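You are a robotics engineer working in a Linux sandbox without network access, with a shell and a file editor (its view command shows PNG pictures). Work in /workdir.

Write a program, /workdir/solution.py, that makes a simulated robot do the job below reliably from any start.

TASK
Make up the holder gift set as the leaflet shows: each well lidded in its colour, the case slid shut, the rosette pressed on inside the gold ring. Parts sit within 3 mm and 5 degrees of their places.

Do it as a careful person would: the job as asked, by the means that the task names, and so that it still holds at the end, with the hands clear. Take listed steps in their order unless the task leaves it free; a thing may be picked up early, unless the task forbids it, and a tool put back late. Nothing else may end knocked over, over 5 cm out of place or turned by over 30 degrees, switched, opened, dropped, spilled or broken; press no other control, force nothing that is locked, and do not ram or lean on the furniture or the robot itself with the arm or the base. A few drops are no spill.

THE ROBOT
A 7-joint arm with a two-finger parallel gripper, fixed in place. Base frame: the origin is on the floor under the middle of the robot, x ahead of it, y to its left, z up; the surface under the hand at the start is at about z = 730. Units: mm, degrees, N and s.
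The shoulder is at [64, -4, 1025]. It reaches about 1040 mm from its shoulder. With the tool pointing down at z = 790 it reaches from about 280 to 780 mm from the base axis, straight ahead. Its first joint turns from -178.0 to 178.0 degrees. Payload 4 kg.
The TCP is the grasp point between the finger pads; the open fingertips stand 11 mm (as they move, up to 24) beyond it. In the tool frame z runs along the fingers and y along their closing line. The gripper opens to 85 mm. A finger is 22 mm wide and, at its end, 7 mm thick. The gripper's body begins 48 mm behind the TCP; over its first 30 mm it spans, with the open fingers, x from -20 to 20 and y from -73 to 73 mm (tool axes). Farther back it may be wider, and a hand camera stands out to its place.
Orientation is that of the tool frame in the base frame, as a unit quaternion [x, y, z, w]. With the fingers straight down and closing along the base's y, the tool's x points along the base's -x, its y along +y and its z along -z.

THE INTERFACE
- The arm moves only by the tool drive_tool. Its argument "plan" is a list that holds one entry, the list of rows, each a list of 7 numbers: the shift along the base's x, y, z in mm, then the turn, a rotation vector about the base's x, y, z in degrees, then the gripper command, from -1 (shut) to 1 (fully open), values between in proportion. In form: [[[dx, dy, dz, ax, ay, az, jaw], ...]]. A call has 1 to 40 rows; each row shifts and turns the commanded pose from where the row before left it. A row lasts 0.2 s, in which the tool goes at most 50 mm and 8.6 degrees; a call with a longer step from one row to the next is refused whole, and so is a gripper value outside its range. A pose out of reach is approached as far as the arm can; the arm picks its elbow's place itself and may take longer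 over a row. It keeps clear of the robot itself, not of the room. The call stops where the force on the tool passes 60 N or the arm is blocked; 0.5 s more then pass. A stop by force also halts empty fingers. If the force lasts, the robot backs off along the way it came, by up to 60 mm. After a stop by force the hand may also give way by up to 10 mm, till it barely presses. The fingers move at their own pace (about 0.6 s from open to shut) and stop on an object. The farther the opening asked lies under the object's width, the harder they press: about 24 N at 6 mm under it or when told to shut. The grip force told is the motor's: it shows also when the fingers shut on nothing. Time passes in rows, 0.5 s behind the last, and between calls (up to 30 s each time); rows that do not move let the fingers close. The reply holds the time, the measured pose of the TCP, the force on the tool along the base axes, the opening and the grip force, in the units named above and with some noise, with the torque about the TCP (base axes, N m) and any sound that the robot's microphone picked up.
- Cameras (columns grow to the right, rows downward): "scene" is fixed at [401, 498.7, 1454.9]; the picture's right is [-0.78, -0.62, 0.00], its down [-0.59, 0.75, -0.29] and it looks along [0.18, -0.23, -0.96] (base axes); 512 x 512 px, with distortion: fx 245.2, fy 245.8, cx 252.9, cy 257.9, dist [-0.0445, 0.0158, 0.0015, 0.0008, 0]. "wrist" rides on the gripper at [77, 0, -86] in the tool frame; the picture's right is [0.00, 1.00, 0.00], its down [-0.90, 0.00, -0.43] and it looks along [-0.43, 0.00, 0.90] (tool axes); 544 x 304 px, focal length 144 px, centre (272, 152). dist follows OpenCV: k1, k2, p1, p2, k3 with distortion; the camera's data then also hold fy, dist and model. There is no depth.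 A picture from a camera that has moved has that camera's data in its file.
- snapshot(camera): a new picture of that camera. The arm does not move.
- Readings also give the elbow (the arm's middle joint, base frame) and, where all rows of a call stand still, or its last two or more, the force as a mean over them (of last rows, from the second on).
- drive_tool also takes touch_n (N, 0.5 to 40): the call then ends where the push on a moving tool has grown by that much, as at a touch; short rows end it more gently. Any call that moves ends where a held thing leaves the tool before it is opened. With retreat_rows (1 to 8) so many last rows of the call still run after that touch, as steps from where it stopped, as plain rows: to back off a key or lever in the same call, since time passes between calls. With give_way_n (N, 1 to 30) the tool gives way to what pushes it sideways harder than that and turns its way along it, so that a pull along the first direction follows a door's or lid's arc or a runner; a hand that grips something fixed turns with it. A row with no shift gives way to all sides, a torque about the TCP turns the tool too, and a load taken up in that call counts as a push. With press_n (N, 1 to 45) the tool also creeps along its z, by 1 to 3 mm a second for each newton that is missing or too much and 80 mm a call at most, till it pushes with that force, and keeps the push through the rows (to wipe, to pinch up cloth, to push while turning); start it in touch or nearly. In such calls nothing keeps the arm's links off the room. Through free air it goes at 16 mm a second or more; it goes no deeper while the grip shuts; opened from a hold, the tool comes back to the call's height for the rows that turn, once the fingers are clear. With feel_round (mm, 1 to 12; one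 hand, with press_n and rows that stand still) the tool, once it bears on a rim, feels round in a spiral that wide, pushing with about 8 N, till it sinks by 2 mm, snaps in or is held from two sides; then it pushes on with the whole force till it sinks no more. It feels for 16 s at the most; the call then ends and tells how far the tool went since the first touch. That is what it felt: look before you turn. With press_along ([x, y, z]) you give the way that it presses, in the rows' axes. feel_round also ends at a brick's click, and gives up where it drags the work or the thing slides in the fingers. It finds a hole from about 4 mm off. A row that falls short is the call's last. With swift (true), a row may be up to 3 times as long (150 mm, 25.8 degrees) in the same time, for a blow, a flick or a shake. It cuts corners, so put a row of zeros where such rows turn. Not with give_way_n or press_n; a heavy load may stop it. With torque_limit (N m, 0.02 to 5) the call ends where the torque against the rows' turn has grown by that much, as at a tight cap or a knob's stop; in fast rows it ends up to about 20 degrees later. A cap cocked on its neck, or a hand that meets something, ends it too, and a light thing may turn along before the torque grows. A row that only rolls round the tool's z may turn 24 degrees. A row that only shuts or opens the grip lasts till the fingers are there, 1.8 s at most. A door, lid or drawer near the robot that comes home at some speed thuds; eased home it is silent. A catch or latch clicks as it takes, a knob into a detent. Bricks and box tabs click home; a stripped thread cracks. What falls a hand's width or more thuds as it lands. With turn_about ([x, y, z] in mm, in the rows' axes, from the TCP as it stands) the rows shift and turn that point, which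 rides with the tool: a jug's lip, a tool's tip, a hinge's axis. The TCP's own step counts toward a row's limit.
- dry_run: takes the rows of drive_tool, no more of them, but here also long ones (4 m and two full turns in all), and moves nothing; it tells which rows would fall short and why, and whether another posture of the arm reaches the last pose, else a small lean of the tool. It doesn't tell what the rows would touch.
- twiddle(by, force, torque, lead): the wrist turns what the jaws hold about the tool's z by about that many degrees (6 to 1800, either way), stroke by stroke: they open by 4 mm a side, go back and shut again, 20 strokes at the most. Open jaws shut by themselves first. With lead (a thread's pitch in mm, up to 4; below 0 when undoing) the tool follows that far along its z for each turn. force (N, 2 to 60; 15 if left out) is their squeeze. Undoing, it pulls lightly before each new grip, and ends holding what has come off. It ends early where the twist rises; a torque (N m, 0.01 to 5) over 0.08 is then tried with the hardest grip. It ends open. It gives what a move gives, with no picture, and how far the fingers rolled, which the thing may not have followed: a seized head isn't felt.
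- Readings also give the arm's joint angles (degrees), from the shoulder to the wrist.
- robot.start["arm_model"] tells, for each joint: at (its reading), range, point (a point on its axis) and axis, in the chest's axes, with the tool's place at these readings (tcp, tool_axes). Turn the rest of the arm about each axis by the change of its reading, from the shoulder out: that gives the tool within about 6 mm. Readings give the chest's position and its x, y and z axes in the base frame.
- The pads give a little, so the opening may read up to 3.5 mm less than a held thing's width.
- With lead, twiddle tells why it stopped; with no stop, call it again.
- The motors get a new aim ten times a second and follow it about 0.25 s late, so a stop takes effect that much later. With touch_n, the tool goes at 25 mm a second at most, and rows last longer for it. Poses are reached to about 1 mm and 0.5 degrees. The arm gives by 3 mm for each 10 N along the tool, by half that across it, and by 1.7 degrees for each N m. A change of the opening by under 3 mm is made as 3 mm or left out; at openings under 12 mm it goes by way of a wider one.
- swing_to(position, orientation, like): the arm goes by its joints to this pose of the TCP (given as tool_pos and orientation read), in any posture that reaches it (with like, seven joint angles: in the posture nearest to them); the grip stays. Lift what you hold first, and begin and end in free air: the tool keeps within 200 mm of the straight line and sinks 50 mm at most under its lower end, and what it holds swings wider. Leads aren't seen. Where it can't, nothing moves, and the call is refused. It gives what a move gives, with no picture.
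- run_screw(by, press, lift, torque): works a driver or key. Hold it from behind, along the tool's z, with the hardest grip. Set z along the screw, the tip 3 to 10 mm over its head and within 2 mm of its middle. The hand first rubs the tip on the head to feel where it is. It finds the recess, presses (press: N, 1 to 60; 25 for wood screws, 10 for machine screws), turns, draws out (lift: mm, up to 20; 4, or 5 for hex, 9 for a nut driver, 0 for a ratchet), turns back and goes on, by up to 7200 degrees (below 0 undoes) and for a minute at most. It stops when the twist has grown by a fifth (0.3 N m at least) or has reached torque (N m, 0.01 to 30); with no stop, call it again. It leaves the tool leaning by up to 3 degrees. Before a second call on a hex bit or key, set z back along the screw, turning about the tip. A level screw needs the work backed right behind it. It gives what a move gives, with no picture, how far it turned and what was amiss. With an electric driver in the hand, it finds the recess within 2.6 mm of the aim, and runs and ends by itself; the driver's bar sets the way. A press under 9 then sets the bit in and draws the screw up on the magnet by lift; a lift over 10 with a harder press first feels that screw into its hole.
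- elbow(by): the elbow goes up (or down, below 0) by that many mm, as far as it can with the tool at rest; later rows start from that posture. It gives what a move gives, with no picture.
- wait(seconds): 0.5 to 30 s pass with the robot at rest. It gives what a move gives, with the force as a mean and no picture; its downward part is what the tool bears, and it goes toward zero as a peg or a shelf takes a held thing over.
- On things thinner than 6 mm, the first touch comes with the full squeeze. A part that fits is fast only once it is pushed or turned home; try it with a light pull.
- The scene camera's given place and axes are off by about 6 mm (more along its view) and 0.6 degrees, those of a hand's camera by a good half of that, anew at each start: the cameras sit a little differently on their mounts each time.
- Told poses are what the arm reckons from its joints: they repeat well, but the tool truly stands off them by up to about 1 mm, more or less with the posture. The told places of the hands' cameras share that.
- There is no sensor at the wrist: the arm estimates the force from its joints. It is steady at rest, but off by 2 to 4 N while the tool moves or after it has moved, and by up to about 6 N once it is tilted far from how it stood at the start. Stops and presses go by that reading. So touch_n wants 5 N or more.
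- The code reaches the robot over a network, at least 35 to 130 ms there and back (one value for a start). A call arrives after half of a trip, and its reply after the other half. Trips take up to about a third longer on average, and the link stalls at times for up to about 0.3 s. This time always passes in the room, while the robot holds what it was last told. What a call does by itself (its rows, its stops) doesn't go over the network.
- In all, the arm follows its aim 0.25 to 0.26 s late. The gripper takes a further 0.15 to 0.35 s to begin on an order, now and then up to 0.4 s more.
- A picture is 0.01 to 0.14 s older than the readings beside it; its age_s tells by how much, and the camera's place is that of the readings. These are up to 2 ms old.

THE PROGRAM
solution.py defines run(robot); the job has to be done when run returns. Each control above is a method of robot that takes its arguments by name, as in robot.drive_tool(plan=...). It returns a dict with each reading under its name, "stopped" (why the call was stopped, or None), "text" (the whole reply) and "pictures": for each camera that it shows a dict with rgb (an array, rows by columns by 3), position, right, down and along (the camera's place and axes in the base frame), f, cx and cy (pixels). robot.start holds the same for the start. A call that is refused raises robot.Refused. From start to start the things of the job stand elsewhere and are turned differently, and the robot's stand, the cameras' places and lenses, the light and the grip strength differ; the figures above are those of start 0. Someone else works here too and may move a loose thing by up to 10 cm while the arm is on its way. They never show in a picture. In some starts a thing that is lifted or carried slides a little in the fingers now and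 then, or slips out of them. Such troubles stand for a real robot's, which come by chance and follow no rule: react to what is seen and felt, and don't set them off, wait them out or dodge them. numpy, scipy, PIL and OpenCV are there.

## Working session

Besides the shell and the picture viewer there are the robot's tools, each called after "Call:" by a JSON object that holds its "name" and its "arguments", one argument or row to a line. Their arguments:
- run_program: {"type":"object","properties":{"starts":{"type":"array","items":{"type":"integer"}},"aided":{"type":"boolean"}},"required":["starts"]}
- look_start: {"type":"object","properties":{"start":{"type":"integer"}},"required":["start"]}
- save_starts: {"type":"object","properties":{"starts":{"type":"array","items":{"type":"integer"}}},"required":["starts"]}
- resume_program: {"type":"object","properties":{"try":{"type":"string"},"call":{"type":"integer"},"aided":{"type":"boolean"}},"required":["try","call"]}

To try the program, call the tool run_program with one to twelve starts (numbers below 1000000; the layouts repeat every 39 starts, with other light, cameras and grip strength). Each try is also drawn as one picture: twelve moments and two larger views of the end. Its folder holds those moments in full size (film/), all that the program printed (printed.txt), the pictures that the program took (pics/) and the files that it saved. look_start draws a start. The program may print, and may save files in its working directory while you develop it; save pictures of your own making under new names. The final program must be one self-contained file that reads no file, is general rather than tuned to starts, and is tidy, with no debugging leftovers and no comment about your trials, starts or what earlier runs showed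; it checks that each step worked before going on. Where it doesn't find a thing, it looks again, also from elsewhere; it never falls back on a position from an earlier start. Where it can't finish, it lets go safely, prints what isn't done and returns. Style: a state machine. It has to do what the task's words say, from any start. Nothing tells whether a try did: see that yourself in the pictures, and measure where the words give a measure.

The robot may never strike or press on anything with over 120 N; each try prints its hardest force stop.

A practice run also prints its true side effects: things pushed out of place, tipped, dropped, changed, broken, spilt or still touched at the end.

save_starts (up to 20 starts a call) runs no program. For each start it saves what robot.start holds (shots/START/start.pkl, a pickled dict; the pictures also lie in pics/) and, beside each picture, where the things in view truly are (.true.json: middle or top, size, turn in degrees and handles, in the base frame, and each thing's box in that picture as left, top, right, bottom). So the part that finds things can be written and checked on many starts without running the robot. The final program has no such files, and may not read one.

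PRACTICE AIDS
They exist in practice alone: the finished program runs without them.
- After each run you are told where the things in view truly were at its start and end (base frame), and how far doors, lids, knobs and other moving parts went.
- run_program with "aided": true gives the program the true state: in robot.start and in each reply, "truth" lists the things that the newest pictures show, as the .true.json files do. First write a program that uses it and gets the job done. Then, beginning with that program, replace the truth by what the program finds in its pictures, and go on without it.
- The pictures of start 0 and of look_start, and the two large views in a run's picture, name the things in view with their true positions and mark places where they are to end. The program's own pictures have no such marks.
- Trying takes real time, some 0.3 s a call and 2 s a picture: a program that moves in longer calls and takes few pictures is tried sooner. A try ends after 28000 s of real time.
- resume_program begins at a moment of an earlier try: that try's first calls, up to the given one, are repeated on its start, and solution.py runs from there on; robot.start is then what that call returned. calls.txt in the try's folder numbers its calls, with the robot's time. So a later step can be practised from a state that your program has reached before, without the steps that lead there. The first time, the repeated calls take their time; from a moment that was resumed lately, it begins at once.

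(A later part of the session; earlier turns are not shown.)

```bash
cd /workdir && cat src/g_plan.py
```

```text
# ---------------------------------------------------------------- grips

class Handle:
    """How a kind of thing is taken: the openings to use, and the hand's possible poses in the thing's frame."""

    def __init__(self, width, gape, release):
        self.width, self.gape, self.release = width, gape, release
        self.holds = []

    def add(self, spot, yaw, pitch, lean=0, cost=0.0):
        """The middle between the fingertips comes over `spot`, and their lowest corner to its height."""
        axes = hand_axes(yaw, pitch, lean)
        rise = 11 * abs(axes[2, 0]) + (self.width / 2 + 7.5) * abs(axes[2, 1])
        hold = Pose(np.add(spot, Z * rise) - axes[:, 2] * fingertip(self.width), axes)
        self.holds.append((cost + abs(pitch) + 4 * abs(lean), hold))


def make_handles():
    block, lid, cover, rosette = Handle(45, 62, 52), Handle(14, 30, 24), Handle(11.6, 28, 24), Handle(37, 52, 48)
    for pitch in range(0, 41, 5):
        for yaw in range(0, 360, 15):
            lid.add(turn(Z * yaw)[:, 0] * pitch / 4.5 + Z * 12.5, yaw, pitch)
        for yaw in (0, 180):
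            block.add(Z * (21 - pitch / 6), yaw, pitch)
            for lean in (-20, -10, 10, 20):
                block.add(Z * (16 - abs(lean) / 2), yaw, pitch, lean)
        for side, back in itertools.product((-1, 1), (0, 15, 30)):
            cover.add(((LIP[0] + COVER_ENDS[1]) / 2, -side * back, 1.5), side * 90, pitch, cost=back / 2)

    # The rosette's flanks slope too much to be pinched.  So the hand leans, with one pad flat on a flank and
    # the other reaching down past the opposite rim, which has to overhang the table's edge.
    for yaw, side in ((0, 1), (180, -1)):
        axes = hand_axes(yaw, 0, side * 18)
        reach = (0, -side * rosette.width / 2, 4.5 - fingertip(rosette.width))
        rosette.holds.append((0.0, Pose(-Y * ROSETTE_SIZE[0] + axes @ reach, axes)))
    return {BLOCK: block, COVER: cover, ROSETTE: rosette, **dict.fromkeys(LIDS.values(), lid)}


HANDLES = make_handles()
FORK, FORK_LEAD = 12.0, 30.0       # the opening with which the rosette is pushed, and how far ahead of the TCP it then lies
INSET = 10.5                       # of the rosette's middle from the table's edge, when it is taken


def leans(hold):
    """Whether the pads stand askew to the faces that they press."""
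    return abs(hold.R[2, 1]) > 0.1


@functools.lru_cache(maxsize=None)
def hand_points(opening, spacing):
    return np.concatenate([link.lattice(spacing) for link in fingers(opening)] + [part.lattice(2.1 * spacing) for part in HAND_BODY])


def strain(hand):
    """A cost for how awkward a pose is for the arm."""
    length, roll = stretch(hand), abs(roll_of(hand))
    if not FOLD < length < REACH or roll > MAX_ROLL or hand.R[:2, 2] @ (hand.p - SHOULDER)[:2] < -0.5 * gap(hand.p, SHOULDER):
        return np.inf
    return 0.08 * roll + 0.5 * max(length - (REACH - 20), 0) + max(FOLD + 30 - length, 0)


def crowding(hand, opening, solids, spacing=14):
    """A cost for how near the hand comes to the solids."""
    points = hand(hand_points(opening, spacing))
    gaps = np.array([solid.distance(points).min() for solid in solids
                     if solid.distance(hand.p[None])[0] < 200] + [np.inf])
    return np.inf if gaps.min() < 0 else 0.6 * (np.maximum(10 - gaps, 0) ** 2).sum()


def cheapest(options, extra):
    """Of (cost, value) pairs, the one with the lowest cost + extra(value); extra is never negative."""
    best = (np.inf, None)
    for cost, value in sorted(options, key=lambda option: option[0]):
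        if cost >= best[0]:
            break
        best = min(best, (cost + extra(value), value), key=lambda option: option[0])
    return best


def plan_put(kind, hold, goals, solids):
    """(cost, goal): the best of the goal poses for a thing that is held so."""
    return cheapest([(strain(goal @ hold) + strain(goal.shifted(Z * 25) @ hold), goal) for goal in goals],
                    lambda goal: crowding(goal @ hold, HANDLES[kind].release, solids))


def access(hand, kind, solids):
    """A cost for how narrow the last part of the way to a grip is."""
    return sum(crowding(hand @ Pose(Z * -back), HANDLES[kind].gape, solids) for back in (0, 20))


def plan_take(thing, solids, onward=lambda hold: 0.0):
    """(cost, hold): the best way to take the thing; onward(hold) is the cost of what is to follow."""
    def extra(hold):
        cost = access(thing.pose @ hold, thing.kind, solids)
        return cost + onward(hold) if cost < np.inf else cost

    return cheapest([(cost + strain(thing.pose @ hold), hold) for cost, hold in HANDLES[thing.kind].holds], extra)


def plan_rest(part, hold, later_holds, bench, solids):
    """(cost, pose): where on the bare table to put a held part down, so that one of the later holds can take it."""
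    kind = part.kind
    footprint = np.concatenate([solid.lattice(25) for solid in kind.solids])
    options = []
    for x, y, yaw in itertools.product(range(-350, 351, 50), range(-230, 101, 30), range(0, 360, 30)):
        pose = bench.frame @ flat(x, y, -footprint[:, 2].min(), yaw)
        room = bench.room(pose(footprint)).min()
        if room > 8:
            cost = strain(pose @ hold) + 0.03 * gap(pose.p, part.pose.p) + max(30 - room, 0)
            options += [(cost + more + strain(pose @ later), (pose, later)) for more, later in later_holds]
    cost, best = cheapest(options, lambda option: sum(access(option[0] @ grip, kind, solids) for grip in (hold, option[1])))
    return cost, best and best[0]


def pinches(kind):
    """(width, point, closing line, a line square to it): where the jaws can get a block or a lid between them."""
    if kind is BLOCK:
        return [(width, np.array([x, 0, BLOCK_SIZE[2] / 2]) + side * reach, line, side)
                for width, line, other, reach in ((2 * BLOCK_SIZE[1], Y, Z, 4), (BLOCK_SIZE[2], Z, Y, 11))
                for x in (-32, -16, 0, 16, 32) for side in (other, -other)]
    return [(width, Z * z, turn(Z * yaw) @ Y, Z) for width, z in ((14.0, 19.0), (42.0, 8.0)) for yaw in range(0, 180, 10)]


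TILTS = [(pitch, lean) for pitch in range(-50, 51, 5) for lean in range(-50, 51, 5) if np.hypot(pitch, lean) < 52]
UPWARD = np.array([hand_axes(0, *tilt)[2] for tilt in TILTS])       # the vertical, in the frame of a hand so tilted


def plan_tipping(kind, hold, handle):
    """(cost, pose): the hand's tilt and height over the table at which a part so held, when let go, is most nearly upright."""
    part = hold.inverse()
    lowest = (part(SKINS[kind].point + SKINS[kind].middle) @ UPWARD.T).min(0)
    fall = np.maximum(lowest + 3 - (hand_points(handle.release, 60) @ UPWARD.T).min(0), 0)
    tilt = np.degrees(np.arccos(np.clip(UPWARD @ part.R[:, 2], -1, 1)))
    costs = tilt + 100 * np.clip((tilt - 35) / 15, 0, 1) + 3 * fall + 0.4 * np.hypot(*np.transpose(TILTS))
    best = costs.argmin()
    return costs[best], Pose(Z * (fall - lowest)[best], hand_axes(0, *TILTS[best]))


def plan_rescue(thing, solids, tried):
    """(handle, hold): how to take a part that lies in any attitude, but not with one of the hand poses tried before."""
    options = []
    for width, point, line, square in pinches(thing.kind):
        handle = Handle(width, width + 14, width + 10)
        for way, swing, askew in itertools.product((line, -line), range(0, 360, 10), (0, -9, 9) if thing.kind is BLOCK else (0,)):
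            axes = turn(way * swing) @ np.c_[np.cross(way, square), way, square] @ turn(X * askew)
            slope = np.degrees(np.arccos(np.clip(-thing.pose.R[2] @ axes[:, 2], -1, 1)))
            if slope < 52:
                for across, depth in ((0, 3),) if thing.kind is BLOCK else itertools.product((-5, 0, 5), (3, 7)):
                    hold = Pose(point + axes @ (across, 0, depth - fingertip(width)), axes)
                    cost = strain(thing.pose @ hold) + 0.4 * slope + 3 * abs(askew) + abs(across) + 30 / depth
                    if cost < np.inf:
                        cost += plan_tipping(thing.kind, hold, handle)[0] + 0.5 * abs(point[0])
                        options.append((cost, (handle, hold)))

    def narrowness(option):
        handle, hand = option[0], thing.pose @ option[1]
        cost = crowding(hand, handle.gape, solids, 8) + crowding(option[1], handle.gape, thing.kind.solids, 8) / 4
        cost += 200 * sum(np.linalg.norm(turn_of(hand.R @ other.R.T)) + np.linalg.norm(hand.p - other.p) < 25 for other in tried)
        return cost if cost == np.inf else cost + sum(crowding(hand @ Pose(Z * -back), handle.gape, solids, 8) for back in (20, 45, 70)) / 3

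    return cheapest(options, narrowness)[1]


def plan_laying(part, hold, handle, bench, solids):
    """The hand's pose for laying a fallen part down on the open table, or None."""
    tipped = plan_tipping(part.kind, hold, handle)[1]
    footprint = (tipped @ hold.inverse())(SKINS[part.kind].hull + SKINS[part.kind].middle)
    options = []
    for x, y, yaw in itertools.product(range(-330, 241, 30), range(-200, 61, 20), range(0, 360, 30)):
        spot = bench.frame @ flat(x, y, 0, yaw)
        room = bench.room(spot(footprint)).min()
        if room > 5:
            cost = strain(spot @ tipped) + 0.03 * gap(spot.p, part.pose.p) + 0.2 * abs(y + 140) + max(45 - room, 0)
            facing = (spot @ tipped @ hold.inverse()).R[:, 2] @ bench.frame.R[:, 1]       # a later grip comes from its top
            options.append((cost + 40 * max(facing, 0), spot))

    def narrowness(spot):
        near = min(solid.distance(spot(footprint)).min() for solid in solids)
        return 2 * max(30 - near, 0) + sum(crowding(spot @ tipped @ Pose(Z * -back), handle.release, solids) for back in (0, 25))

    spot = cheapest(options, narrowness)[1]
    return spot and spot @ tipped


def plan_shove(start, end, solids, run_up=16):
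    """(cost, (from, to)): hand poses with which the parted fingertips push the rosette from start to end."""
    way = (end - start) / gap(end, start)
    options = []
    for back, pitch, lean in itertools.product((0, 180), range(-45, 46, 5), (-8, 0, 8)):
        axes = hand_axes(heading(way) + back, pitch, lean)
        rise = 2.5 + 11 * abs(axes[2, 0]) + (FORK / 2 + 7.5) * abs(axes[2, 1])
        hands = [Pose(spot - way * lead + Z * rise - axes[:, 2] * fingertip(FORK), axes)
                 for spot, lead in ((start, FORK_LEAD + run_up + abs(pitch) / 4), (end, FORK_LEAD))]
        options.append((abs(pitch) + 4 * abs(lean) + sum(map(strain, hands)), hands))
    return cheapest(options, lambda hands: sum(crowding(hands[0].shifted(share * (hands[1].p - hands[0].p)), FORK, solids)
                                               for share in np.linspace(0, 1, 5)))


def plan_haul(thing, bench, solids, blocked):
    """Hand poses for a push that brings a part which can't be taken to where it can, or else nearer.

    The directions in `blocked` have been tried in vain.
    """
    points = np.concatenate([solid.lattice(8) for solid in thing.solids])
    middle = (points.min(0) + points.max(0)) / 2
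    options = []
    for angle, length in itertools.product(range(0, 360, 30), (40, 80, 120)):
        way = turn(Z * (thing.pose.yaw + angle)) @ X
        moved = Thing(thing.kind, thing.pose.shifted(way * length))
        track = np.concatenate([points + way * far for far in range(20, length + 1, 40)])
        if min(solid.distance(track).min() for solid in solids) > 0 and bench.edge.inverse()(moved.pose.p)[1] > 60:
            ahead, aside = ((points - middle) @ np.c_[way, np.cross(Z, way)]).T
            rear = ahead[np.abs(aside) < 14].min()
            height = max(points[(np.abs(aside) < 14) & (ahead < rear + 15), 2].min(), TABLE)
            start = np.r_[middle[:2], height] + way * (rear + FORK_LEAD - 11)
            farness = min(stretch(moved.pose @ hold) for _, hold in HANDLES[thing.kind].holds)
            cost = length / 4 + 0.1 * gap(moved.pose.p, bench.frame(Y * -130)) + min(plan_take(moved, solids)[0], farness)
            cost += 100 * sum(way @ other > 0.93 for other in blocked)
            options.append((cost, (start, start + way * length, solids, 26)))
    cost, push = cheapest(options, lambda push: plan_shove(*push)[0])
    return plan_shove(*push)[1] if cost < np.inf else None


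def plan_herding(rosette, bench, solids, stuck):
    """Hand poses for the next push on the best way to a spot on the table's edge where the rosette can be taken.

    A rosette that sticks to the table is not forced toward the edge, over which it might jump.
    """
    def toll(a, b):
        points = np.linspace(a, b, 2 + int(gap(a, b) / 10))[1:]
        walls = np.min([solid.distance(points + Z * 6) for solid in solids], axis=0)
        room = np.where(np.linalg.norm(points - start, axis=1) < 50, walls, np.minimum(bench.room(points), walls))
        return 0.0 if gap(a, b) < 1 else 60 + gap(a, b) + 3 * np.maximum(45 - room, 0).sum() + 1000 * (walls < 22).sum()

    start = rosette.pose.p
    x, y, _ = bench.edge.inverse()(start)
    bends = [start] + [start + turn(Z * angle) @ (X * length) for angle in range(0, 360, 30) for length in (70, 150)]
    bends = [(toll(start, bend), bend) for bend in bends if bend is start or bench.edge.inverse()(bend)[1] > 40]
    routes = []
    for along in x + np.arange(-360, 361, 40):
        spot = bench.edge @ flat(along, INSET, 0)
        grip = plan_take(Thing(ROSETTE, spot), solids)[0] + 20 * max(60 - bench.room(spot(Y * 20)), 0)
        if along == x and y > INSET and not (stuck and y < 60):
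            routes.append((grip + toll(start, spot.p), spot.p))
        gate = spot(Y * 45)
        if gap(gate, start) > 20:
            routes += [(grip + cost + toll(bend, gate) + toll(gate, spot.p), gate if bend is start else bend) for cost, bend in bends]

    for cost, end in sorted(routes, key=lambda route: route[0])[:60]:
        if gap(start, end) > 240:
            end = start + (end - start) * 180 / gap(start, end)
        hands = plan_shove(start, end, solids)[1]
        if cost < np.inf and hands:
            return hands
    return None


def camera_over(spot, yaw, pitch=0.0):
    """A hand pose that has the camera at the spot, tipped further if the arm is too short."""
    while True:
        axes = hand_axes(yaw, pitch)
        hand = Pose(spot - axes @ CAMERA.p, axes)
        if stretch(hand) < REACH or pitch > 40:
            return within_reach(hand)
        pitch += 3


# ---------------------------------------------------------------- the table

class Bench:
    """What is known of the table.  Its frame lies under the case, with y away from the robot."""

    CELL, SPAN = 5.0, 600.0

    def __init__(self, case):
        self.case = case
        self.frame = case.pose if abs(wrap(case.pose.yaw + 90 - bearing(case.pose.p))) < 90 else case.turned(180).pose
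        self.loose, self.leaflets = [], []
        self.edge = self.clearance = None
        self.ever_bare = False

    @property
    def bulk(self):
        return [CASE_BULK.placed(self.case.pose)]

    @property
    def sill(self):
        """The outer edge of the case's open end, on which a fallen cover may lean."""
        return self.case.pose @ Pose((CASE_SIZE[0], 0, SILL))

    def solids(self, but=None):
        things = [self.case, *self.leaflets, *self.loose]
        return [STOPS.placed(self.case.pose)] + [solid for thing in things if thing is not but for solid in thing.solids]

    def chart(self, views):
        """Note the leaflets, the front edge and the bare table that the views show."""
        free = False
        for view in views:
            self.leaflets = distinct(self.leaflets + find_leaflets(view, self.frame, self.bulk), 300)
            image, clear, steps = view.plan(self.frame, self.SPAN, self.CELL, self.bulk)
            free = free | clear & bare(image)
        edge = np.median([self.frame.inverse()(find_edge(view, self.frame).p)[1] for view in views])
        self.edge = self.frame @ Pose(Y * edge)
        free = cv2.medianBlur(free.astype(np.uint8), 3)
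        self.ever_bare |= free > 0
        free[steps < edge + 10] = 1
        self.clearance = self.CELL * cv2.distanceTransform(free, cv2.DIST_L2, 3)

    def lookup(self, chart, points):
        cells = ((self.frame.inverse()(points)[..., :2] + self.SPAN) / self.CELL).round().astype(int)
        columns, rows = np.clip(cells, 0, len(chart) - 1).T
        return chart[rows, columns]

    def room(self, points):
        """How far it is from the points to anything that stands on the table; nothing for points off the table."""
        return self.lookup(self.clearance, points) * (self.edge.inverse()(points)[..., 1] > 10)

    def update(self, view, centre, radius, kinds):
        """Replace what is remembered of these kinds around a spot by what the view shows."""
        found = [thing for finder in dict.fromkeys(FINDERS[kind] for kind in kinds)
                 for thing in finder(view, table_at(centre), radius, self.bulk)]
        covers = [thing for thing in found if thing.kind is COVER]
        if COVER in kinds and gap(centre, self.sill.p) < radius + 120 and not (covers and covers[0].pose.tilt < 8):
            ramps = [self.sill @ Pose(R=turn(Y * slope)) @ Pose((90, 0, -6)) for slope in (0, 8, 16, 23)]
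            covers += [cover for ramp in ramps for cover in find_covers(view, ramp, 70, self.bulk)]
            found = [thing for thing in found if thing.kind is not COVER] + distinct(covers, np.inf)
        found = distinct([thing for thing in found if abs(self.frame.inverse()(thing.pose.p)[0]) < self.SPAN - 40], 28)

        def outdated(old):
            if any(gap(old.pose.p, new.pose.p) < 28 or old.kind is new.kind is COVER for new in found):
                return True
            in_view = view.sees(old.pose(old.kind.face.point), self.bulk).mean() > 0.9
            return old.kind in kinds and gap(old.pose.p, centre) < radius - 10 and in_view

        self.loose = [thing for thing in self.loose if not outdated(thing)] + found
        return found

    def forget(self, thing):
        self.loose = [other for other in self.loose if other is not thing]
```

```bash
cd /workdir && sed -n 1,400p src/h_job.py
```

```text
# ---------------------------------------------------------------- the job

FAR_ROW, NEAR_ROW = ("red", "yellow", "green"), ("yellow", "green", "red")     # from the closed end, as in the leaflet
TRAVEL, HIGH_TRAVEL = TABLE + 135.0, TABLE + 170.0
MAX_TRIES = 20                                # for one step
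DETOUR = 400.0                                # the cost of putting a part down to take it anew
SLIPS = ((0, 0), (4, 0), (0, 9), (0, -9), (4, 9), (4, -9), (8, 0))       # how a part may sag and swing in the fingers
RETRIES = ((0, 0), (-1.4, -0.5), (0.5, 1.4), (1.4, -0.5), (-1.1, 1.1), (0, -1.6), (0, 0))      # where to feel for a pocket or well
GOOD_HOLD = {BLOCK: 0.75, COVER: 0.62, **dict.fromkeys(LIDS.values(), 0.6)}
SHUT = flat(0, 0, SILL + 0.5 + PLATE)         # the cover, in the case's frame
MOUTH = SHUT @ Pose((243.0, 0.0, 2.4))        # the cover in front of the grooves, which flare there
FERRY = TABLE + 95.0                          # the height at which the cover is carried
PUSH_FORCE, PRESS_FORCE = 15.0, 18.0          # on the rosette
LOOKOUTS = ((280, -110), (0, -110), (-280, -110), (-220, 40), (0, 50), (220, 40), (-400, -60), (400, -60), (-150, -200), (120, -200))


class Step:
    """One part that has to go to one place, which is given in the case's frame."""

    def __init__(self, name, kind, place, base=None):
        self.name, self.kind, self.place, self.base = name, kind, place, base
        self.result = None
        self.tries = 0

    def attempt(self):
        self.tries += 1
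        if self.tries > MAX_TRIES:
            raise GiveUp(f"no success with: {self.name}")


def leaflet_steps():
    blocks = [Step(f"block in pocket {k + 1}", BLOCK, flat(x, 0, FLOOR, 90)) for k, x in enumerate(POCKETS)]
    lids = [Step(f"{colour} lid on the {row} well of block {k + 1}", LIDS[colour],
                 flat(POCKETS[k], y, FLOOR + BLOCK_SIZE[2] - PLUG), blocks[k])
            for row, y, colours in (("far", WELL, FAR_ROW), ("near", -WELL, NEAR_ROW)) for k, colour in enumerate(colours)]
    cover = Step("case slid shut", COVER, SHUT)
    return blocks + lids + [cover, Step("rosette pressed on", ROSETTE, SHUT, cover)]


class GiveUp(Exception):
    """The job can't be finished."""


class Lost(Exception):
    """The part has left the fingers."""


class Job:
    """The state machine.  Each state is a method that does its work and returns the next state."""

    def __init__(self, robot):
        self.robot, self.arm, self.eye = robot, Arm(robot), Eye()
        self.steps = leaflet_steps()
        self.bench = self.step = self.target = self.goal = None
        self.handle = self.hold = None          # how the part is held, and the hand's pose in its frame
        self.laden = self.pressed = False
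        self.mishaps = []             # where parts have fallen or been laid down askew
        self.tried = []               # hand poses with which a fallen part could not be taken
        self.sweeps = iter((0, -30, 30, -60, 60, -90, 90))
        self.blocked = []             # directions in which a part could not be hauled
        self.pushed_from = None       # where the rosette lay before the last push on the table
        self.nudges = []              # how far the rosette was from the ring's middle before each nudge

    def run(self):
        state = self.find_case
        while state:
            checkpoint(self, state)  # DEV
            try:
                state = state()
            except Lost:
                state = self.recover
            except (GiveUp, self.robot.Refused) as trouble:
                print("Stopped:", trouble)
                state = None if state == self.finish else self.finish
        for step in self.steps:
            if not step.result:
                print("Not done:", step.name)

    # ---- moving and looking

    def look(self, margin=4):
        picture = self.robot.snapshot(camera="wrist")["pictures"]["wrist"]
        return View(picture, self.eye, self.arm.opening, margin)

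    def check_grip(self):
        arm = self.arm
        if self.laden and (arm.opening < self.handle.width - 5 or arm.squeeze < 0.5 and arm.mean_squeeze() < 0.25):
            self.laden = False
            raise Lost

    def go(self, *goals, **options):
        """A move through free air, which has to end at the last goal with the load still in the fingers."""
        for _ in range(3):
            arrived = self.arm.move(*goals, **options)
            self.check_grip()
            if arrived:
                return
            goals = goals[int(np.argmin([np.linalg.norm(goal.p - self.arm.pose.p) for goal in goals])):]
        raise GiveUp("the arm is blocked")

    def rise(self, height):
        self.go(within_reach(self.arm.aim.shifted(Z * height)), step=max(8.0, height / 5))

    def travel(self, goal, height=TRAVEL):
        """Up, across and down; from and to the back of the table by way of the case's line."""
        def lifted(pose):
            return within_reach(pose.shifted(Z * max(height - pose.p[2], 0)))

        def drawn_in(pose, limit):
            return pose.shifted(-frame.R[:, 1] * max(frame.inverse()(pose.p)[1] - limit, 0))

        frame, ends = self.bench.frame, [lifted(self.arm.aim), lifted(goal)]
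        between = [drawn_in(end, 20) for end in ends] if gap(ends[0].p, ends[1].p) > 80 else []
        way = [ends[0], *between, ends[1]]
        way = [pose for pose, last in zip(way, [self.arm.aim] + way) if np.abs(pose.p - last.p).max() > 2 or pose.yaw != last.yaw]
        self.go(*way, goal)

    def ferry(self, goal):
        """Carry the long cover to a pose; it turns about its middle, over the open table."""
        start = self.arm.aim @ self.hold.inverse()
        clearing = self.bench.case.pose(X * 270) - self.bench.frame.R[:, 1] * 150
        way = [flat(*spot[:2], FERRY, yaw) for spot, yaw in ((clearing, start.yaw), (clearing, goal.yaw), (goal.p, goal.yaw))]
        self.go(*(within_reach(pose @ self.hold) for pose in [*way, goal]), step=22, about=self.hold.inverse().p)

    def look_from(self, x, y, height, pitch=0.0):
        """A picture with the camera over a spot of the bench."""
        frame = self.bench.frame
        self.travel(camera_over(frame((x, y, height)), frame.yaw + 90, pitch))
        return self.look()

    def look_at(self, point, height, pitch=0.0):
        """A picture from as nearly above the point as the arm and the leaflets allow."""
        x, y, _ = self.bench.frame.inverse()(point)
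        for back in range(0, 200, 25):
            hand = camera_over(self.bench.frame((x, max(y, -170) - back, height)), self.bench.frame.yaw + 90, pitch)
            if crowding(hand, FULL_OPENING, self.solids()) == 0:
                break
        self.travel(hand, min(TRAVEL, hand.p[2]))
        return self.look()

    def ease(self, hand):
        self.go(hand, step=6, spin=2)

    def lower(self, depth, force=7):
        """Down until the hand or its load bears on something."""
        self.arm.shift(Z * -depth, 1.0, touch_n=force)

    def let_go(self):
        self.laden = False
        self.arm.grip(self.handle.release)
        self.rise(28)

    # ---- what is known

    def wanted(self):
        return {step.kind for step in self.steps if not step.result}

    def placed(self, but=None):
        return [solid for step in self.steps if step.result and step is not but for solid in step.result.solids]

    def solids(self, but=None):
        return self.bench.solids(but) + self.placed()

    def place_of(self, step):
        """Where the step's part belongs, given how the part below it has come to lie."""
        place = self.bench.case.pose @ step.place
        if step.base and step.base.result:
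            ideal, actual = self.bench.case.pose @ step.base.place, step.base.result.pose
            actual = flat(*actual.p[:2], ideal.p[2], ideal.yaw + wrap(actual.yaw - ideal.yaw, 180))
            place = actual @ ideal.inverse() @ place
        return place

    def goals(self):
        """The poses at which the carried part may arrive."""
        kind, place = self.step.kind, self.place_of(self.step)
        if kind is COVER:
            return [self.bench.case.pose @ MOUTH]
        if kind is ROSETTE:       # tipped about its middle, so that its far rim is as low as the lower fingertip
            return [place @ flat(0, 0, 0, yaw) @ Pose((0, -1.5, 3.9), turn(X * -8)) for yaw in (-157.5, -22.5, 22.5, 157.5)]
        if self.step is self.steps[0]:       # tipped, so that the fingers clear the end wall
            place = place @ Pose(Z * 1.6, turn(X * 4))
        return [place @ flat(0, 0, 0, yaw) for yaw in range(0, 360, kind.period or 15)]

    def plan(self, thing):
        solids, goals = self.solids(thing), self.goals()

        def onward(hold):
            return DETOUR if leans(hold) and thing.kind is not ROSETTE else min(plan_put(thing.kind, hold, goals, solids)[0], DETOUR)

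        return plan_take(thing, solids, onward)

    def case_shift(self, views, blockers):
        """How the case shows in these views, relative to where it is known to be."""
        known = self.bench.case
        seen = refine(known, views, (1.5, 1.5, 0.7, 0, 0, 0.4), (3, 2, 2), blockers)
        note("  case", seen.score, *describe(known.pose, known.pose, seen.pose))  # DEV
        return seen.pose @ known.pose.inverse() if seen.score > 0.3 else Pose()

    def held(self, view):
        """The part as it lies in the fingers, which may have squared it up or let it slide."""
        kind = self.step.kind
        pads = view.hand @ Pose(Z * (fingertip(self.handle.width) - 6))
        known = pads.inverse() @ view.hand @ self.hold.inverse()
        upright = known.R[:, 2]
        squared = np.cross(Y, upright) * np.degrees(np.arcsin(upright[1])) / np.hypot(upright[0], upright[2])
        changes = [Pose()] + [Pose(known.R[:, 2] * -sag, turn(Y * swing) @ turn(squared)) for sag, swing in SLIPS]
        best = Thing(kind, pads @ known, 0.0)
        for number, change in enumerate(changes):
            if number > 1 and (best.score > GOOD_HOLD[kind] or not kind.period):
                break
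            part = Thing(kind, pads @ change @ known)
            if kind is COVER:
                part = refine(part, [view], (2, 0.7, 2, 3, 3, 1.5), (7, 5, 4), outline=COVER.face, pivot=pads)
                part = refine(part, [view], (3, 0.7, 2, 1.5, 4, 1.5), (3, 2, 2, 1.5), pivot=pads)
            elif kind is BLOCK:
                part = refine(part, [view], (3, 0.7, 2, 1.5, 4, 1.5), (5, 4, 3, 2, 2), pivot=pads)
            else:
                part = refine(part, [view], (3, 0.5, 0, 0, 0, 0), (5, 4, 3, 2, 2), outline=kind.in_hand, pivot=pads)
            if part.score > max(best.score + 0.03, 0.6 * GOOD_HOLD[kind]):
                best = part
        note("  held", kind.name, best.score, number, *describe(pads, pads @ known, best.pose), self.arm.opening, *truth(best))  # DEV
        self.hold = best.pose.inverse() @ view.hand
        return best

    # ---- states: getting to know the table

    def find_case(self):
        arm = self.arm
        self.rise(max(0, 1040 - arm.pose.p[2]))
        middle = float(np.clip(bearing(np.array(self.robot.start["tool_pos"])), 25, 45))
        for sweep in self.sweeps:
            arm.unwind(Pose(SHOULDER + turn(Z * (middle + sweep)) @ (470, 0, 0), hand_axes(middle + sweep, 15)))
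            view = self.look()
            case = find_case(view)
            if case:
                self.eye.grey = view.grey
                self.bench = Bench(case)
                return self.calibrate
        raise GiveUp("the case is not to be seen")

    def calibrate(self):
        frame, views = self.bench.frame, []
        for spot, yaw, pitch in (((0, -70, 190), 90, 20), ((-40, -50, 140), 10, 0), ((50, -70, 150), 170, 0), ((0, -40, 125), 90, 12)):
            self.travel(within_reach(frame @ Pose(spot, hand_axes(yaw, pitch))), TABLE + 125)
            views.append(self.look())
        case, mount = max((calibrate(self.bench.case.turned(yaw), views) for yaw in (0, 180)), key=lambda fit: fit[0].score)
        note("case", case.pose.p.round(2).tolist(), case.pose.yaw, case.score, mount.round(3).tolist(), *truth(case))  # DEV
        if case.score < 0.45:
            return self.find_case
        self.eye.mount, self.bench = mount, Bench(case)
        rim = case.pose([(x, y, CASE_SIZE[2]) for x in range(-110, 111, 10) for y in (-60, 60)])
        self.eye.case_hue = np.median(shades(views[0].colours(rim))[0])
        return self.survey

    def survey(self):
        self.arm.set_jaws(FULL_OPENING)
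        views = [self.look_from(x, y, 370, 24) for x, y in LOOKOUTS[:3]]
        self.bench.chart(views)
        for view in views:
            self.bench.update(view, view.camera.p, 330, self.wanted())
        note("edge", self.bench.frame.inverse()(self.bench.edge.p)[1], [(t.kind.name, *self.bench.frame.inverse()(t.pose.p)[:2].round().tolist()) for t in self.bench.loose + self.bench.leaflets])  # DEV
        return self.choose

    def choose(self):
        step = next((step for step in self.steps if not step.result), None)
        if step is None:
            return self.finish
        fresh, self.step = step is not self.step, step
        if fresh and step.kind is COVER:
            return self.review
        step.attempt()
        self.handle = HANDLES[step.kind]
        things = [thing for thing in self.bench.loose if thing.kind is step.kind]
        if not things:
            return self.hunt
        if step.kind is ROSETTE:
            self.target = max(things, key=lambda thing: thing.score)
            return self.herd
        self.target = min(things, key=lambda thing: self.plan(thing)[0])
        return self.approach

    def hunt(self):
        """Look for the missing part from one spot after another, the nearest first."""
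        here = self.bench.frame.inverse()(self.arm.pose.p)
        self.arm.set_jaws(FULL_OPENING)
        for x, y in sorted(LOOKOUTS, key=lambda spot: gap(here[:2], np.array(spot))):
            view = self.look_from(x, y, 290, 20)
            if any(thing.kind is self.step.kind for thing in self.bench.update(view, view.camera.p, 280, [self.step.kind])):
                return self.choose
        for spot in self.mishaps[::-1] + [self.bench.frame((x, -110, 0)) for x in (0, -250, 250)] if self.step.kind in SKINS else ():
            if self.find_stray(spot):
                return self.rescue
        raise GiveUp(f"no {self.step.kind.name} is to be seen")

    def recover(self):
        """The part has slipped out: see where it has come to lie."""
        lost = self.arm.pose @ self.hold.inverse()
        note("  LOST at", self.bench.frame.inverse()(lost.p))  # DEV
        self.let_go()
        self.arm.set_jaws(FULL_OPENING)
        view = self.look_at(lost.p, 260)
        note("  lies", *truth(Thing(self.step.kind, lost)))  # DEV
        self.bench.update(view, lost.p, 200, self.wanted())
        if self.step.kind in SKINS:
            self.mishaps.append(lost.p)
            return self.inspect if gap(lost.p, self.place_of(self.step).p) < 25 else self.examine
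        return self.check_top if self.bench.bulk[0].distance(table_at(lost.p).p[None])[0] < 130 else self.choose

    # ---- states: taking a part

    def sight_target(self, view):
        """Find the target and its neighbours again.  Gives how far the target has moved."""
        kind, old = self.step.kind, self.target
        found = [thing for thing in self.bench.update(view, old.pose.p, 130, self.wanted() - {COVER} | {kind}) if thing.kind is kind]
        if not found:
            self.bench.forget(old)
            self.mishaps.append(old.pose.p)
            return np.inf
        seen = self.target = min(found, key=lambda thing: gap(thing.pose.p, old.pose.p))
        if kind is BLOCK and abs(wrap(seen.pose.yaw - old.pose.yaw)) > 90:
            seen.pose = seen.turned(180).pose
        note("  seen", kind.name, seen.score, self.bench.frame.inverse()(seen.pose.p), *truth(seen))  # DEV
        turned = 0 if kind is ROSETTE else abs(wrap(seen.pose.yaw - old.pose.yaw))
        return max(gap(seen.pose.p, old.pose.p), 1.5 * turned)

    def approach(self):
        kind = self.step.kind
        cost, self.hold = self.plan(self.target)
        if self.hold is None:
            return self.haul
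        self.arm.set_jaws(self.handle.gape)
        self.travel(within_reach(self.target.pose @ self.hold @ Pose(Z * -70)))
        note(self.step.name, "cost", cost, "tip", 180 - self.hold.tilt, "lean", float(np.degrees(np.arcsin(self.hold.R[2, 1]))), "roll", roll_of(self.arm.pose))  # DEV
        moved = self.sight_target(self.look())
        if moved == np.inf and kind in SKINS:
            return self.examine
        if moved > 10 or access(self.target.pose @ self.hold, kind, self.solids(self.target)) == np.inf:
            return self.choose
        return self.grasp

    def haul(self):
        """Push a part that is out of reach or hemmed in to a better spot."""
        self.arm.set_jaws(60)
        if self.sight_target(self.look_at(self.target.pose.p, 230)) > 10:
            return self.choose
        hands = plan_haul(self.target, self.bench, self.solids(self.target), self.blocked)
        if hands is None:
            raise GiveUp(f"the {self.step.kind.name} lies where the fingers can't get at it")
        if not self.shove(*hands):
            self.blocked.append((hands[1].p - hands[0].p) / gap(hands[1].p, hands[0].p))
        self.bench.forget(self.target)
        return self.survey

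    def take(self, clear):
        """Go in to the hold, feeling the way over the last `clear` mm, and shut the jaws.  Draws back if they miss."""
        arm, handle = self.arm, self.handle
        hand = self.target.pose @ self.hold
        self.go(within_reach(hand @ Pose(Z * -clear)), step=20)
        arm.move(hand, step=5, touch_n=9)
        miss = np.linalg.norm(arm.pose.p - hand.p)
        note("  down", arm.pose.p - hand.p, arm.force)  # DEV
        if miss < 5:
            self.hold = self.target.pose.inverse() @ arm.pose
            arm.grip(0)
            note("  grip", arm.opening, arm.squeeze, arm.force)  # DEV
            if -3.5 < arm.opening - handle.width < 7:
                self.bench.forget(self.target)
                self.laden = True
                return True
            arm.grip(handle.gape)
        self.go(within_reach(hand @ Pose(Z * -70)), step=15)
        return False

    def grasp(self):
        if self.take(32):
            return self.carry
        self.sight_target(self.look())
        return self.choose

    def carry(self):
        kind = self.step.kind
        if kind is COVER:
            self.draw_cover()
        else:
            self.rise(25)
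        part = self.held(self.look(1))
        _, self.goal = plan_put(kind, self.hold, self.goals(), self.solids())
        if self.goal is None or leans(self.hold):
            self.target = part
            return self.rest
        if kind is COVER:
            self.ferry(self.goal @ Pose(X * 25))
            return self.insert
        self.travel(within_reach(self.goal.shifted(Z * 20) @ self.hold))
        return self.seat

    def rest(self):
        """Put the part down on the table, to take it again in a way that suits its place."""
```

```bash
cd /workdir && sed -n 401,780p src/h_job.py
```

```text
        kind, solids, goals = self.step.kind, self.solids(), self.goals()
        later = sorted(((cost + plan_put(kind, hold, goals, solids)[0], hold) for cost, hold in HANDLES[kind].holds
                        if not leans(hold)), key=lambda option: option[0])[:4]
        _, pose = plan_rest(self.target, self.hold, later, self.bench, solids)
        if pose is None:
            raise GiveUp(f"there is no room to take the {kind.name} anew")
        note("  rest at", self.bench.frame.inverse()(pose.p), pose.yaw - self.bench.frame.yaw)  # DEV
        if kind is COVER:
            self.ferry(pose.shifted(Z * 20))
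        else:
            self.travel(within_reach(pose.shifted(Z * 20) @ self.hold))
        self.held(self.look(1))
        self.go(pose.shifted(Z * 10) @ self.hold, step=8, spin=3)
        self.lower(16)
        self.let_go()
        self.bench.loose.append(Thing(kind, pose))
        return self.choose

    # ---- states: blocks and lids

    def seat(self):
        arm = self.arm
        view = self.look(1)
        part = self.held(view)
        for solid in part.solids:
            view.block_out(solid, 3)
        hand = self.case_shift([view], self.placed()) @ self.goal @ self.hold
        self.ease(hand.shifted(Z * 10))
        for offset in RETRIES:
            arm.shift(hand.p + self.bench.frame.R @ (*offset, 10) - arm.aim.p)
            self.lower(14, 6)
            note("  touch", offset, arm.pose.p - hand.p, arm.force)  # DEV
            self.check_grip()
            if arm.pose.p[2] - hand.p[2] < 3:
                break
        else:
            arm.press(9, 3, feel_round=4)
            note("  FELT", arm.pose.p - hand.p, arm.force)  # DEV
        if self.step.base:
            arm.stir(1.8, 5)
            note("  stirred", arm.pose.p - hand.p, arm.force)  # DEV
        self.let_go()
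        return self.inspect

    def verify(self, step):
        """Look from two sides whether the step's part sits in its place.  If so, that is the step's result."""
        place, step.result = self.place_of(step), None
        x = self.bench.frame.inverse()(place.p)[0]
        self.arm.set_jaws(60)
        views = [self.look_from(x + side, 20, 215) for side in (-40, 40)]
        shift = self.case_shift(views, self.placed())
        blockers = self.bench.case.solids + self.placed()
        part = refine(Thing(step.kind, shift @ place), views, (3, 3, 3, 4, 4, 3 if step.kind.period else 0), (5, 4, 3, 2, 2), blockers)
        part.pose = shift.inverse() @ part.pose
        off = place.inverse() @ part.pose
        note("  result", part.score, off.p, turn_of(off.R), *truth(part))  # DEV
        if part.score > 0.55 and np.abs(off.p).max() < 3 and np.abs(turn_of(off.R)).max() < 4.5:
            step.result = part
        else:
            self.mishaps.append(place.p)
        return step.result

    def inspect(self):
        return self.choose if self.verify(self.step) else self.examine

    def review(self):
        """Before the case is shut: check anew the lids near which something has fallen, and where the case stands."""
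        for step in self.steps:
            if step.kind in LIDS.values() and any(gap(spot, step.result.pose.p) < 90 for spot in self.mishaps) and not self.verify(step):
                self.step = step
                return self.examine
        case = self.bench.case
        seen = self.case_shift([self.look_from(x, 20, 215) for x in (-60, 60)], self.placed()) @ case.pose
        if gap(seen.p, case.pose.p) > 1.5:
            case.pose = seen.levelled(TABLE)
        return self.survey

    # ---- states: fallen blocks and lids

    def find_stray(self, spot):
        """Look from all sides for a part of the kind in hand that lies near the spot, but not plainly on the table."""
        bench, kind = self.bench, self.step.kind
        self.arm.set_jaws(FULL_OPENING)
        views = [self.look_at(spot + bench.frame.R @ (x, y, 0), 235, pitch)
                 for x, y, pitch in ((0, -120, 35), (-100, 0, 10), (0, 80, 0), (100, 0, 10), (0, 0, 15))]
        bench.update(views[-1], spot, 230, self.wanted())
        known = [bench.case, Thing(FITTINGS, bench.case.pose), Thing(FELT_INSERT, bench.case.pose), *bench.leaflets, *bench.loose]
        self.target = find_fallen(views, kind, spot, bench, known + [step.result for step in self.steps if step.result])
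        note("  stray", kind.name, self.target.score, bench.frame.inverse()(self.target.pose.p), self.target.pose.tilt, *truth(self.target))  # DEV
        return self.target.score > 0.05

    def examine(self):
        """Unless every part of the kind is known to stand ready, look closely where the last mishap was."""
        kind = self.step.kind
        ready = sum(thing.kind is kind for thing in self.bench.loose)
        needed = sum(step.kind is kind and not step.result for step in self.steps)
        return self.rescue if ready < needed and self.find_stray(self.mishaps[-1]) else self.choose

    def rescue(self):
        """Take a fallen part however it can be got at."""
        self.step.attempt()
        plan = plan_rescue(self.target, self.solids() + [TABLE_TOP] + Thing(FELT_INSERT, self.bench.case.pose).solids, self.tried)
        if plan is None:
            raise GiveUp(f"a fallen {self.step.kind.name} lies where the fingers can't get at it")
        self.handle, self.hold = plan
        hand = self.target.pose @ self.hold
        note("  rescue", self.handle.width, "slope", 180 - hand.tilt, self.bench.frame.R.T @ hand.R[:, 2] * 10, "roll", roll_of(hand), self.hold.p)  # DEV
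        self.arm.set_jaws(self.handle.gape)
        self.travel(within_reach(hand @ Pose(Z * -70)), HIGH_TRAVEL)
        if self.take(60):
            self.tried = []
            return self.lay
        self.tried.append(hand)
        self.mishaps.append(self.target.pose.p)
        return self.examine

    def uncock(self):
        """A lid that hangs askew in a well may be wedged there, and would lift the block: turn it upright first."""
        lid, disc = self.target.pose, Z * PLUG
        wells = [self.place_of(step)(disc) for step in self.steps if step.kind in LIDS.values()]
        if self.step.kind is not BLOCK and 12 < lid.tilt < 55 and min(np.linalg.norm(lid(disc) - well) for well in wells) < 9:
            axis = np.cross(lid.R[:, 2], Z)
            hand = Pose(lid(disc), turn(axis / np.linalg.norm(axis) * lid.tilt) @ lid.R) @ Pose(-disc) @ self.hold
            if crowding(hand, self.handle.width, self.bench.solids()) + strain(hand) < np.inf:
                self.arm.move(hand, spin=2, about=self.hold.inverse()(disc), touch_n=15)
                note("  uncocked", turn_of(self.arm.pose.R @ hand.R.T), self.arm.force)  # DEV

    def lay(self):
        """Lay the part on the open table, turned as far toward upright as the wrist allows."""
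        arm = self.arm
        hand = plan_laying(self.target, self.hold, self.handle, self.bench, self.solids())
        if hand is None:
            raise GiveUp(f"there is no room to lay a fallen {self.step.kind.name} down")
        self.uncock()
        note("  lay", self.bench.frame.inverse()(hand.p), "slope", 180 - hand.tilt, "tilt", (hand @ self.hold.inverse()).tilt)  # DEV
        arm.shift(Z * 25, 5, touch_n=20)
        self.travel(within_reach(hand.shifted(Z * 12)), HIGH_TRAVEL)
        self.lower(14)
        self.laden = False
        arm.grip(self.handle.release)
        self.go(within_reach(arm.aim @ Pose(Z * -35)), step=7)
        self.mishaps.append(hand.p)
        arm.set_jaws(FULL_OPENING)
        self.bench.update(self.look_at(hand.p, 260), hand.p, 200, self.wanted())
        note("  lies", *truth(Thing(self.step.kind, hand)))  # DEV
        return self.examine

    # ---- states: the cover

    def draw_cover(self):
        """Lift the cover; if it leans on the case, draw it away first."""
        arm, case = self.arm, self.bench.case.pose
        front = self.target.pose([(COVER_ENDS[0], y, 0) for y in (-60, 0, 60)])
        if self.bench.bulk[0].distance(front).min() < 3:
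            arm.shift(Z * 4)
            arm.shift(case.R[:, 0] * (CASE_SIZE[0] + 15 - case.inverse()(front)[:, 0].min()), 4, touch_n=15)
        self.rise(max(FERRY - self.target.pose.p[2], 25))

    def insert(self):
        """Feed the cover's front edge into the grooves; if it meets wood, try again a little to the side."""
        arm, case = self.arm, self.bench.case.pose
        front = np.array([COVER_ENDS[0], 0, 0])
        self.held(self.look(1))
        for side, up in ((0, 0), (0, 1.8), (0, -1.8), (2, 0), (-2, 0), (2, 1.8), (-2, 1.8), (2, -1.8), (-2, -1.8), (0, 3.6), (0, -3.6)):
            goal = case @ Pose((0, side, up)) @ MOUTH
            self.go(goal @ self.hold, step=8, spin=2)
            for _ in range(3):
                miss = goal(front) - self.held(self.look(1)).pose(front)
                note("  front", case.R.T @ miss)  # DEV
                if np.abs((case.R.T @ miss)[1:]).max() < 0.7:
                    break
                arm.shift(miss)
            entered = arm.shift(case.R @ (X * -24), 1.5, touch_n=6)
            note("  entered", entered, arm.force)  # DEV
            self.check_grip()
            if entered:
                return self.slide
            arm.shift(case.R @ (X * 10), 4)
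        raise GiveUp("the cover doesn't go into its grooves")

    def slide(self):
        """Run the cover in until the grooves carry it."""
        arm, case = self.arm, self.bench.case.pose
        lip = np.array([LIP[0], 0, 0])
        for _ in range(4):
            at = case.inverse()(self.held(self.look(1)).pose(lip))
            note("  lip", at, arm.force)  # DEV
            arm.shift(case.R @ (0, np.clip(-at[1], -2, 2), np.clip(SHUT.p[2] + 0.5 - at[2], -3, 3)), 1)
            through = arm.shift(case.R @ (X * (LIP[0] + 100 - at[0])), 4, touch_n=10)
            self.check_grip()
            if through:
                break
        self.laden = False
        arm.grip(HANDLES[COVER].release)
        arm.shift(Z * 2)
        return self.shut

    def shut(self):
        """With the jaws open around the lip, push the cover home."""
        arm, case = self.arm, self.bench.case.pose
        way = case.inverse()((arm.pose @ self.hold.inverse()).p)[0]
        if arm.shift(case.R @ (X * -way), 5, touch_n=10):
            arm.shift(case.R @ (X * -14), 1.5, touch_n=10)
        note("  home", case.inverse()((arm.pose @ self.hold.inverse()).p), arm.force)  # DEV
        arm.shift(case.R @ (X * 5))
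        self.rise(30)
        return self.check_top

    def reach_lip(self):
        """Bring the open jaws down around the lip of a cover that isn't quite home."""
        self.step.attempt()
        home = self.bench.case.pose @ SHUT
        _, self.hold = plan_take(self.target, self.bench.solids(self.target), lambda hold: strain(home @ hold))
        if self.hold is None:
            raise GiveUp("the cover's lip is out of reach")
        hand = self.target.pose.shifted(Z * 2) @ self.hold
        self.arm.set_jaws(HANDLES[COVER].release)
        self.travel(within_reach(hand @ Pose(Z * -36)))
        return self.shut if self.arm.move(hand, step=6, touch_n=7) else self.check_top

    def check_top(self):
        """Look from above whether the cover is home and, at the last step, whether the rosette is in the ring."""
        case, sliding = self.bench.case, self.steps[-2]
        self.arm.set_jaws(60)
        view = self.look_from(0, 0, 210)
        home = self.case_shift([view], Thing(COVER, case.pose @ SHUT).solids) @ case.pose @ SHUT
        cover = match_fretwork(view, Thing(COVER, home @ Pose(X * 60)), 70)
        cover = match_fretwork(view, refine(cover, [view], (4, 1, 1, 0.3, 0.3, 0.5), (4, 3, 2, 2), case.solids), 0)
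        off = home.inverse() @ cover.pose
        note("  result", cover.score, off.p, turn_of(off.R), *truth(cover))  # DEV
        sliding.result = None
        if cover.score < 0.4 or np.abs(off.p[1:]).max() > 3:
            return self.choose
        self.bench.loose = [thing for thing in self.bench.loose if thing.kind is not COVER]
        if off.p[0] > 1:
            self.target = cover
            return self.reach_lip
        sliding.result = cover
        return self.choose if self.step is sliding else self.judge_rosette(view)

    # ---- states: the rosette

    def herd(self):
        """Push the rosette one stretch nearer to the table's edge, or go on to take it there."""
        arm, bench = self.arm, self.bench
        arm.set_jaws(60)
        view = self.look_at(self.target.pose.p, 190)
        if self.sight_target(view) > 30:
            return self.choose
        along, inset, _ = bench.edge.inverse()(self.target.pose.p)
        if inset < 130:
            edge = refine(Thing(EDGE, bench.edge @ Pose(X * along)), [view], (0, 5, 0, 0, 0, 1), (5, 4, 3, 2), self.target.solids)
            note("  edge", edge.score, *describe(bench.edge @ Pose(X * along), bench.edge @ Pose(X * along), edge.pose))  # DEV
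            bench.edge = edge.pose if edge.score > 0.5 else bench.edge
            along, inset, _ = bench.edge.inverse()(self.target.pose.p)
        note("  inset", inset)  # DEV
        if inset < INSET + 3:
            self.target.pose = bench.edge @ flat(along, inset + 2, 0)       # the outer pad is to touch first
            self.hold = self.plan(self.target)[1]
            if self.hold:
                return self.pinch
        stuck = self.pushed_from is not None and gap(self.pushed_from, self.target.pose.p) < 2
        self.pushed_from = self.target.pose.p
        hands = plan_herding(self.target, bench, bench.solids(self.target), stuck)
        if hands is None:
            raise GiveUp("the rosette can't be brought to the table's edge")
        self.shove(*hands)
        return self.choose

    def shove(self, start, end):
        """Push the target along with the parted fingertips.  False if something was in the way."""
        arm = self.arm
        way = (end.p - start.p) / gap(end.p, start.p)
        note("  push", self.bench.frame.R.T @ (end.p - start.p), "tip", 180 - start.tilt)  # DEV
        arm.set_jaws(FORK)
        self.travel(within_reach(start.shifted(Z * 32)), start.p[2] + 75)
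        through = arm.move(start, step=5, touch_n=5)
        if through:
            through = arm.shift(end.p - arm.aim.p, min(6, gap(end.p, start.p) / 6), touch_n=PUSH_FORCE)
            note("  pushed", self.bench.frame.R.T @ (arm.pose.p - end.p), self.bench.frame.R.T @ arm.force)  # DEV
            self.target.pose = flat(*(arm.pose(Z * fingertip(FORK)) + way * FORK_LEAD)[:2], self.target.pose.p[2])
            arm.shift(way * -5)
        self.rise(30)
        return through

    def pinch(self):
        """Take the overhanging rosette.  It is easily crushed, so each bite of the jaws goes only a little deeper."""
        arm, handle = self.arm, self.handle
        hand = self.target.pose @ self.hold
        arm.set_jaws(handle.gape)
        self.travel(hand @ Pose(Z * -36), TABLE + 90)
        self.ease(hand @ Pose(Z * -30))
        if arm.move(hand, step=4, touch_n=5):
            for asked in np.arange(handle.width + 5, handle.width - 3, -0.4):
                arm.grip(asked + 3.2)
                arm.grip(asked)
                note("  squeeze", float(asked), arm.opening, arm.squeeze)  # DEV
                if arm.squeeze > 0.4 and arm.mean_squeeze() > 0.8:
                    self.hold = self.target.pose.inverse() @ arm.pose
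                    self.bench.forget(self.target)
                    self.laden = True
                    return self.stick
        arm.grip(handle.gape)
        self.go(hand @ Pose(Z * -40), step=8)
        return self.choose

    def stick(self):
        """Bring the rosette over the ring, and let it go just clear of the cover."""
        arm, cover = self.arm, self.step.base.result
        self.rise(14)
        self.go(arm.aim.shifted(self.bench.frame.R[:, 1] * 50), step=15)
        _, goal = plan_put(ROSETTE, self.hold, self.goals(), self.bench.solids())
        self.travel(goal.shifted(Z * 20) @ self.hold, TABLE + 115)
        view = self.look(1)
        blockers = self.bench.case.solids + Thing(ROSETTE, view.hand @ self.hold.inverse()).solids
        seen = refine(cover, [view], (2, 2, 0.7, 0.3, 0.3, 0.4), (3, 2, 2), blockers)
        note("  over", seen.score, *describe(cover.pose, cover.pose, seen.pose), *truth(Thing(ROSETTE, view.hand @ self.hold.inverse())))  # DEV
        hand = (goal @ self.hold).shifted((seen.pose.p - cover.pose.p) * (1, 1, 0) * (seen.score > 0.4))
        self.ease(hand.shifted(Z * 4))
        arm.move(hand, step=1.5, touch_n=5)
        note("  touch", arm.pose.p - hand.p, arm.force)  # DEV
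        self.let_go()
        self.pressed = False
        return self.check_top

    def judge_rosette(self, view):
        """The state that the rosette's place on the cover calls for."""
        cover = self.step.base.result
        spot = rosette_on_cover(view, cover)
        if spot is None:
            return self.choose
        self.target = Thing(ROSETTE, cover.pose @ Pose(spot))
        miss = np.linalg.norm(spot)
        note("  ring", spot, self.pressed, *truth(self.target), *ring_truth())  # DEV
        if miss > (2.7 if self.pressed or len(self.nudges) > 1 else 2.3) and len(self.nudges) < 8:
            return self.nudge
        if not self.pressed:
            return self.press
        if miss > 3:
            raise GiveUp("the rosette is off the ring's middle")
        self.step.result = self.target
        return self.choose

    def nudge(self):
        """Push the rosette to the ring's middle; if it didn't follow the last time, a little further, to get it loose."""
        ring, at = self.step.base.result.pose.p, self.target.pose.p
        miss = gap(ring, at)
        stuck = bool(self.nudges) and abs(self.nudges[-1] - miss) < 0.8
        self.nudges.append(miss)
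        hands = plan_shove(at, ring + (ring - at) / miss * 2.5 * stuck, self.bench.solids(), 5)[1]
        if hands is None:
            raise GiveUp("the rosette lies where it can't be pushed into the ring")
        self.shove(*hands)
        self.pressed = False
        return self.check_top

    def press(self):
        arm = self.arm
        axes = arm.pose.R
        top = Pose(self.target.pose(Z * ROSETTE_SIZE[1]) + Z * 11 * abs(axes[2, 0]) - axes[:, 2] * fingertip(0), axes)
        self.step.attempt()
        arm.set_jaws(0)
        self.travel(top.shifted(Z * 15), TABLE + 125)
        self.ease(top.shifted(Z * 3))
        arm.press(PRESS_FORCE, 20)
        note("  pressed", arm.pose.p - top.p, arm.force)  # DEV
        self.pressed = arm.force[2] > 0.6 * PRESS_FORCE
        self.rise(25)
        return self.check_top

    def finish(self):
        """Leave nothing in the fingers, and the hand well above the table."""
        if self.laden:
            self.arm.shift(Z * (TABLE - self.arm.pose.p[2]), 5, touch_n=6)
            self.let_go()
        self.rise(max(0, TABLE + 220 - self.arm.pose.p[2]))


def run(robot):
    Job(robot).run()
```

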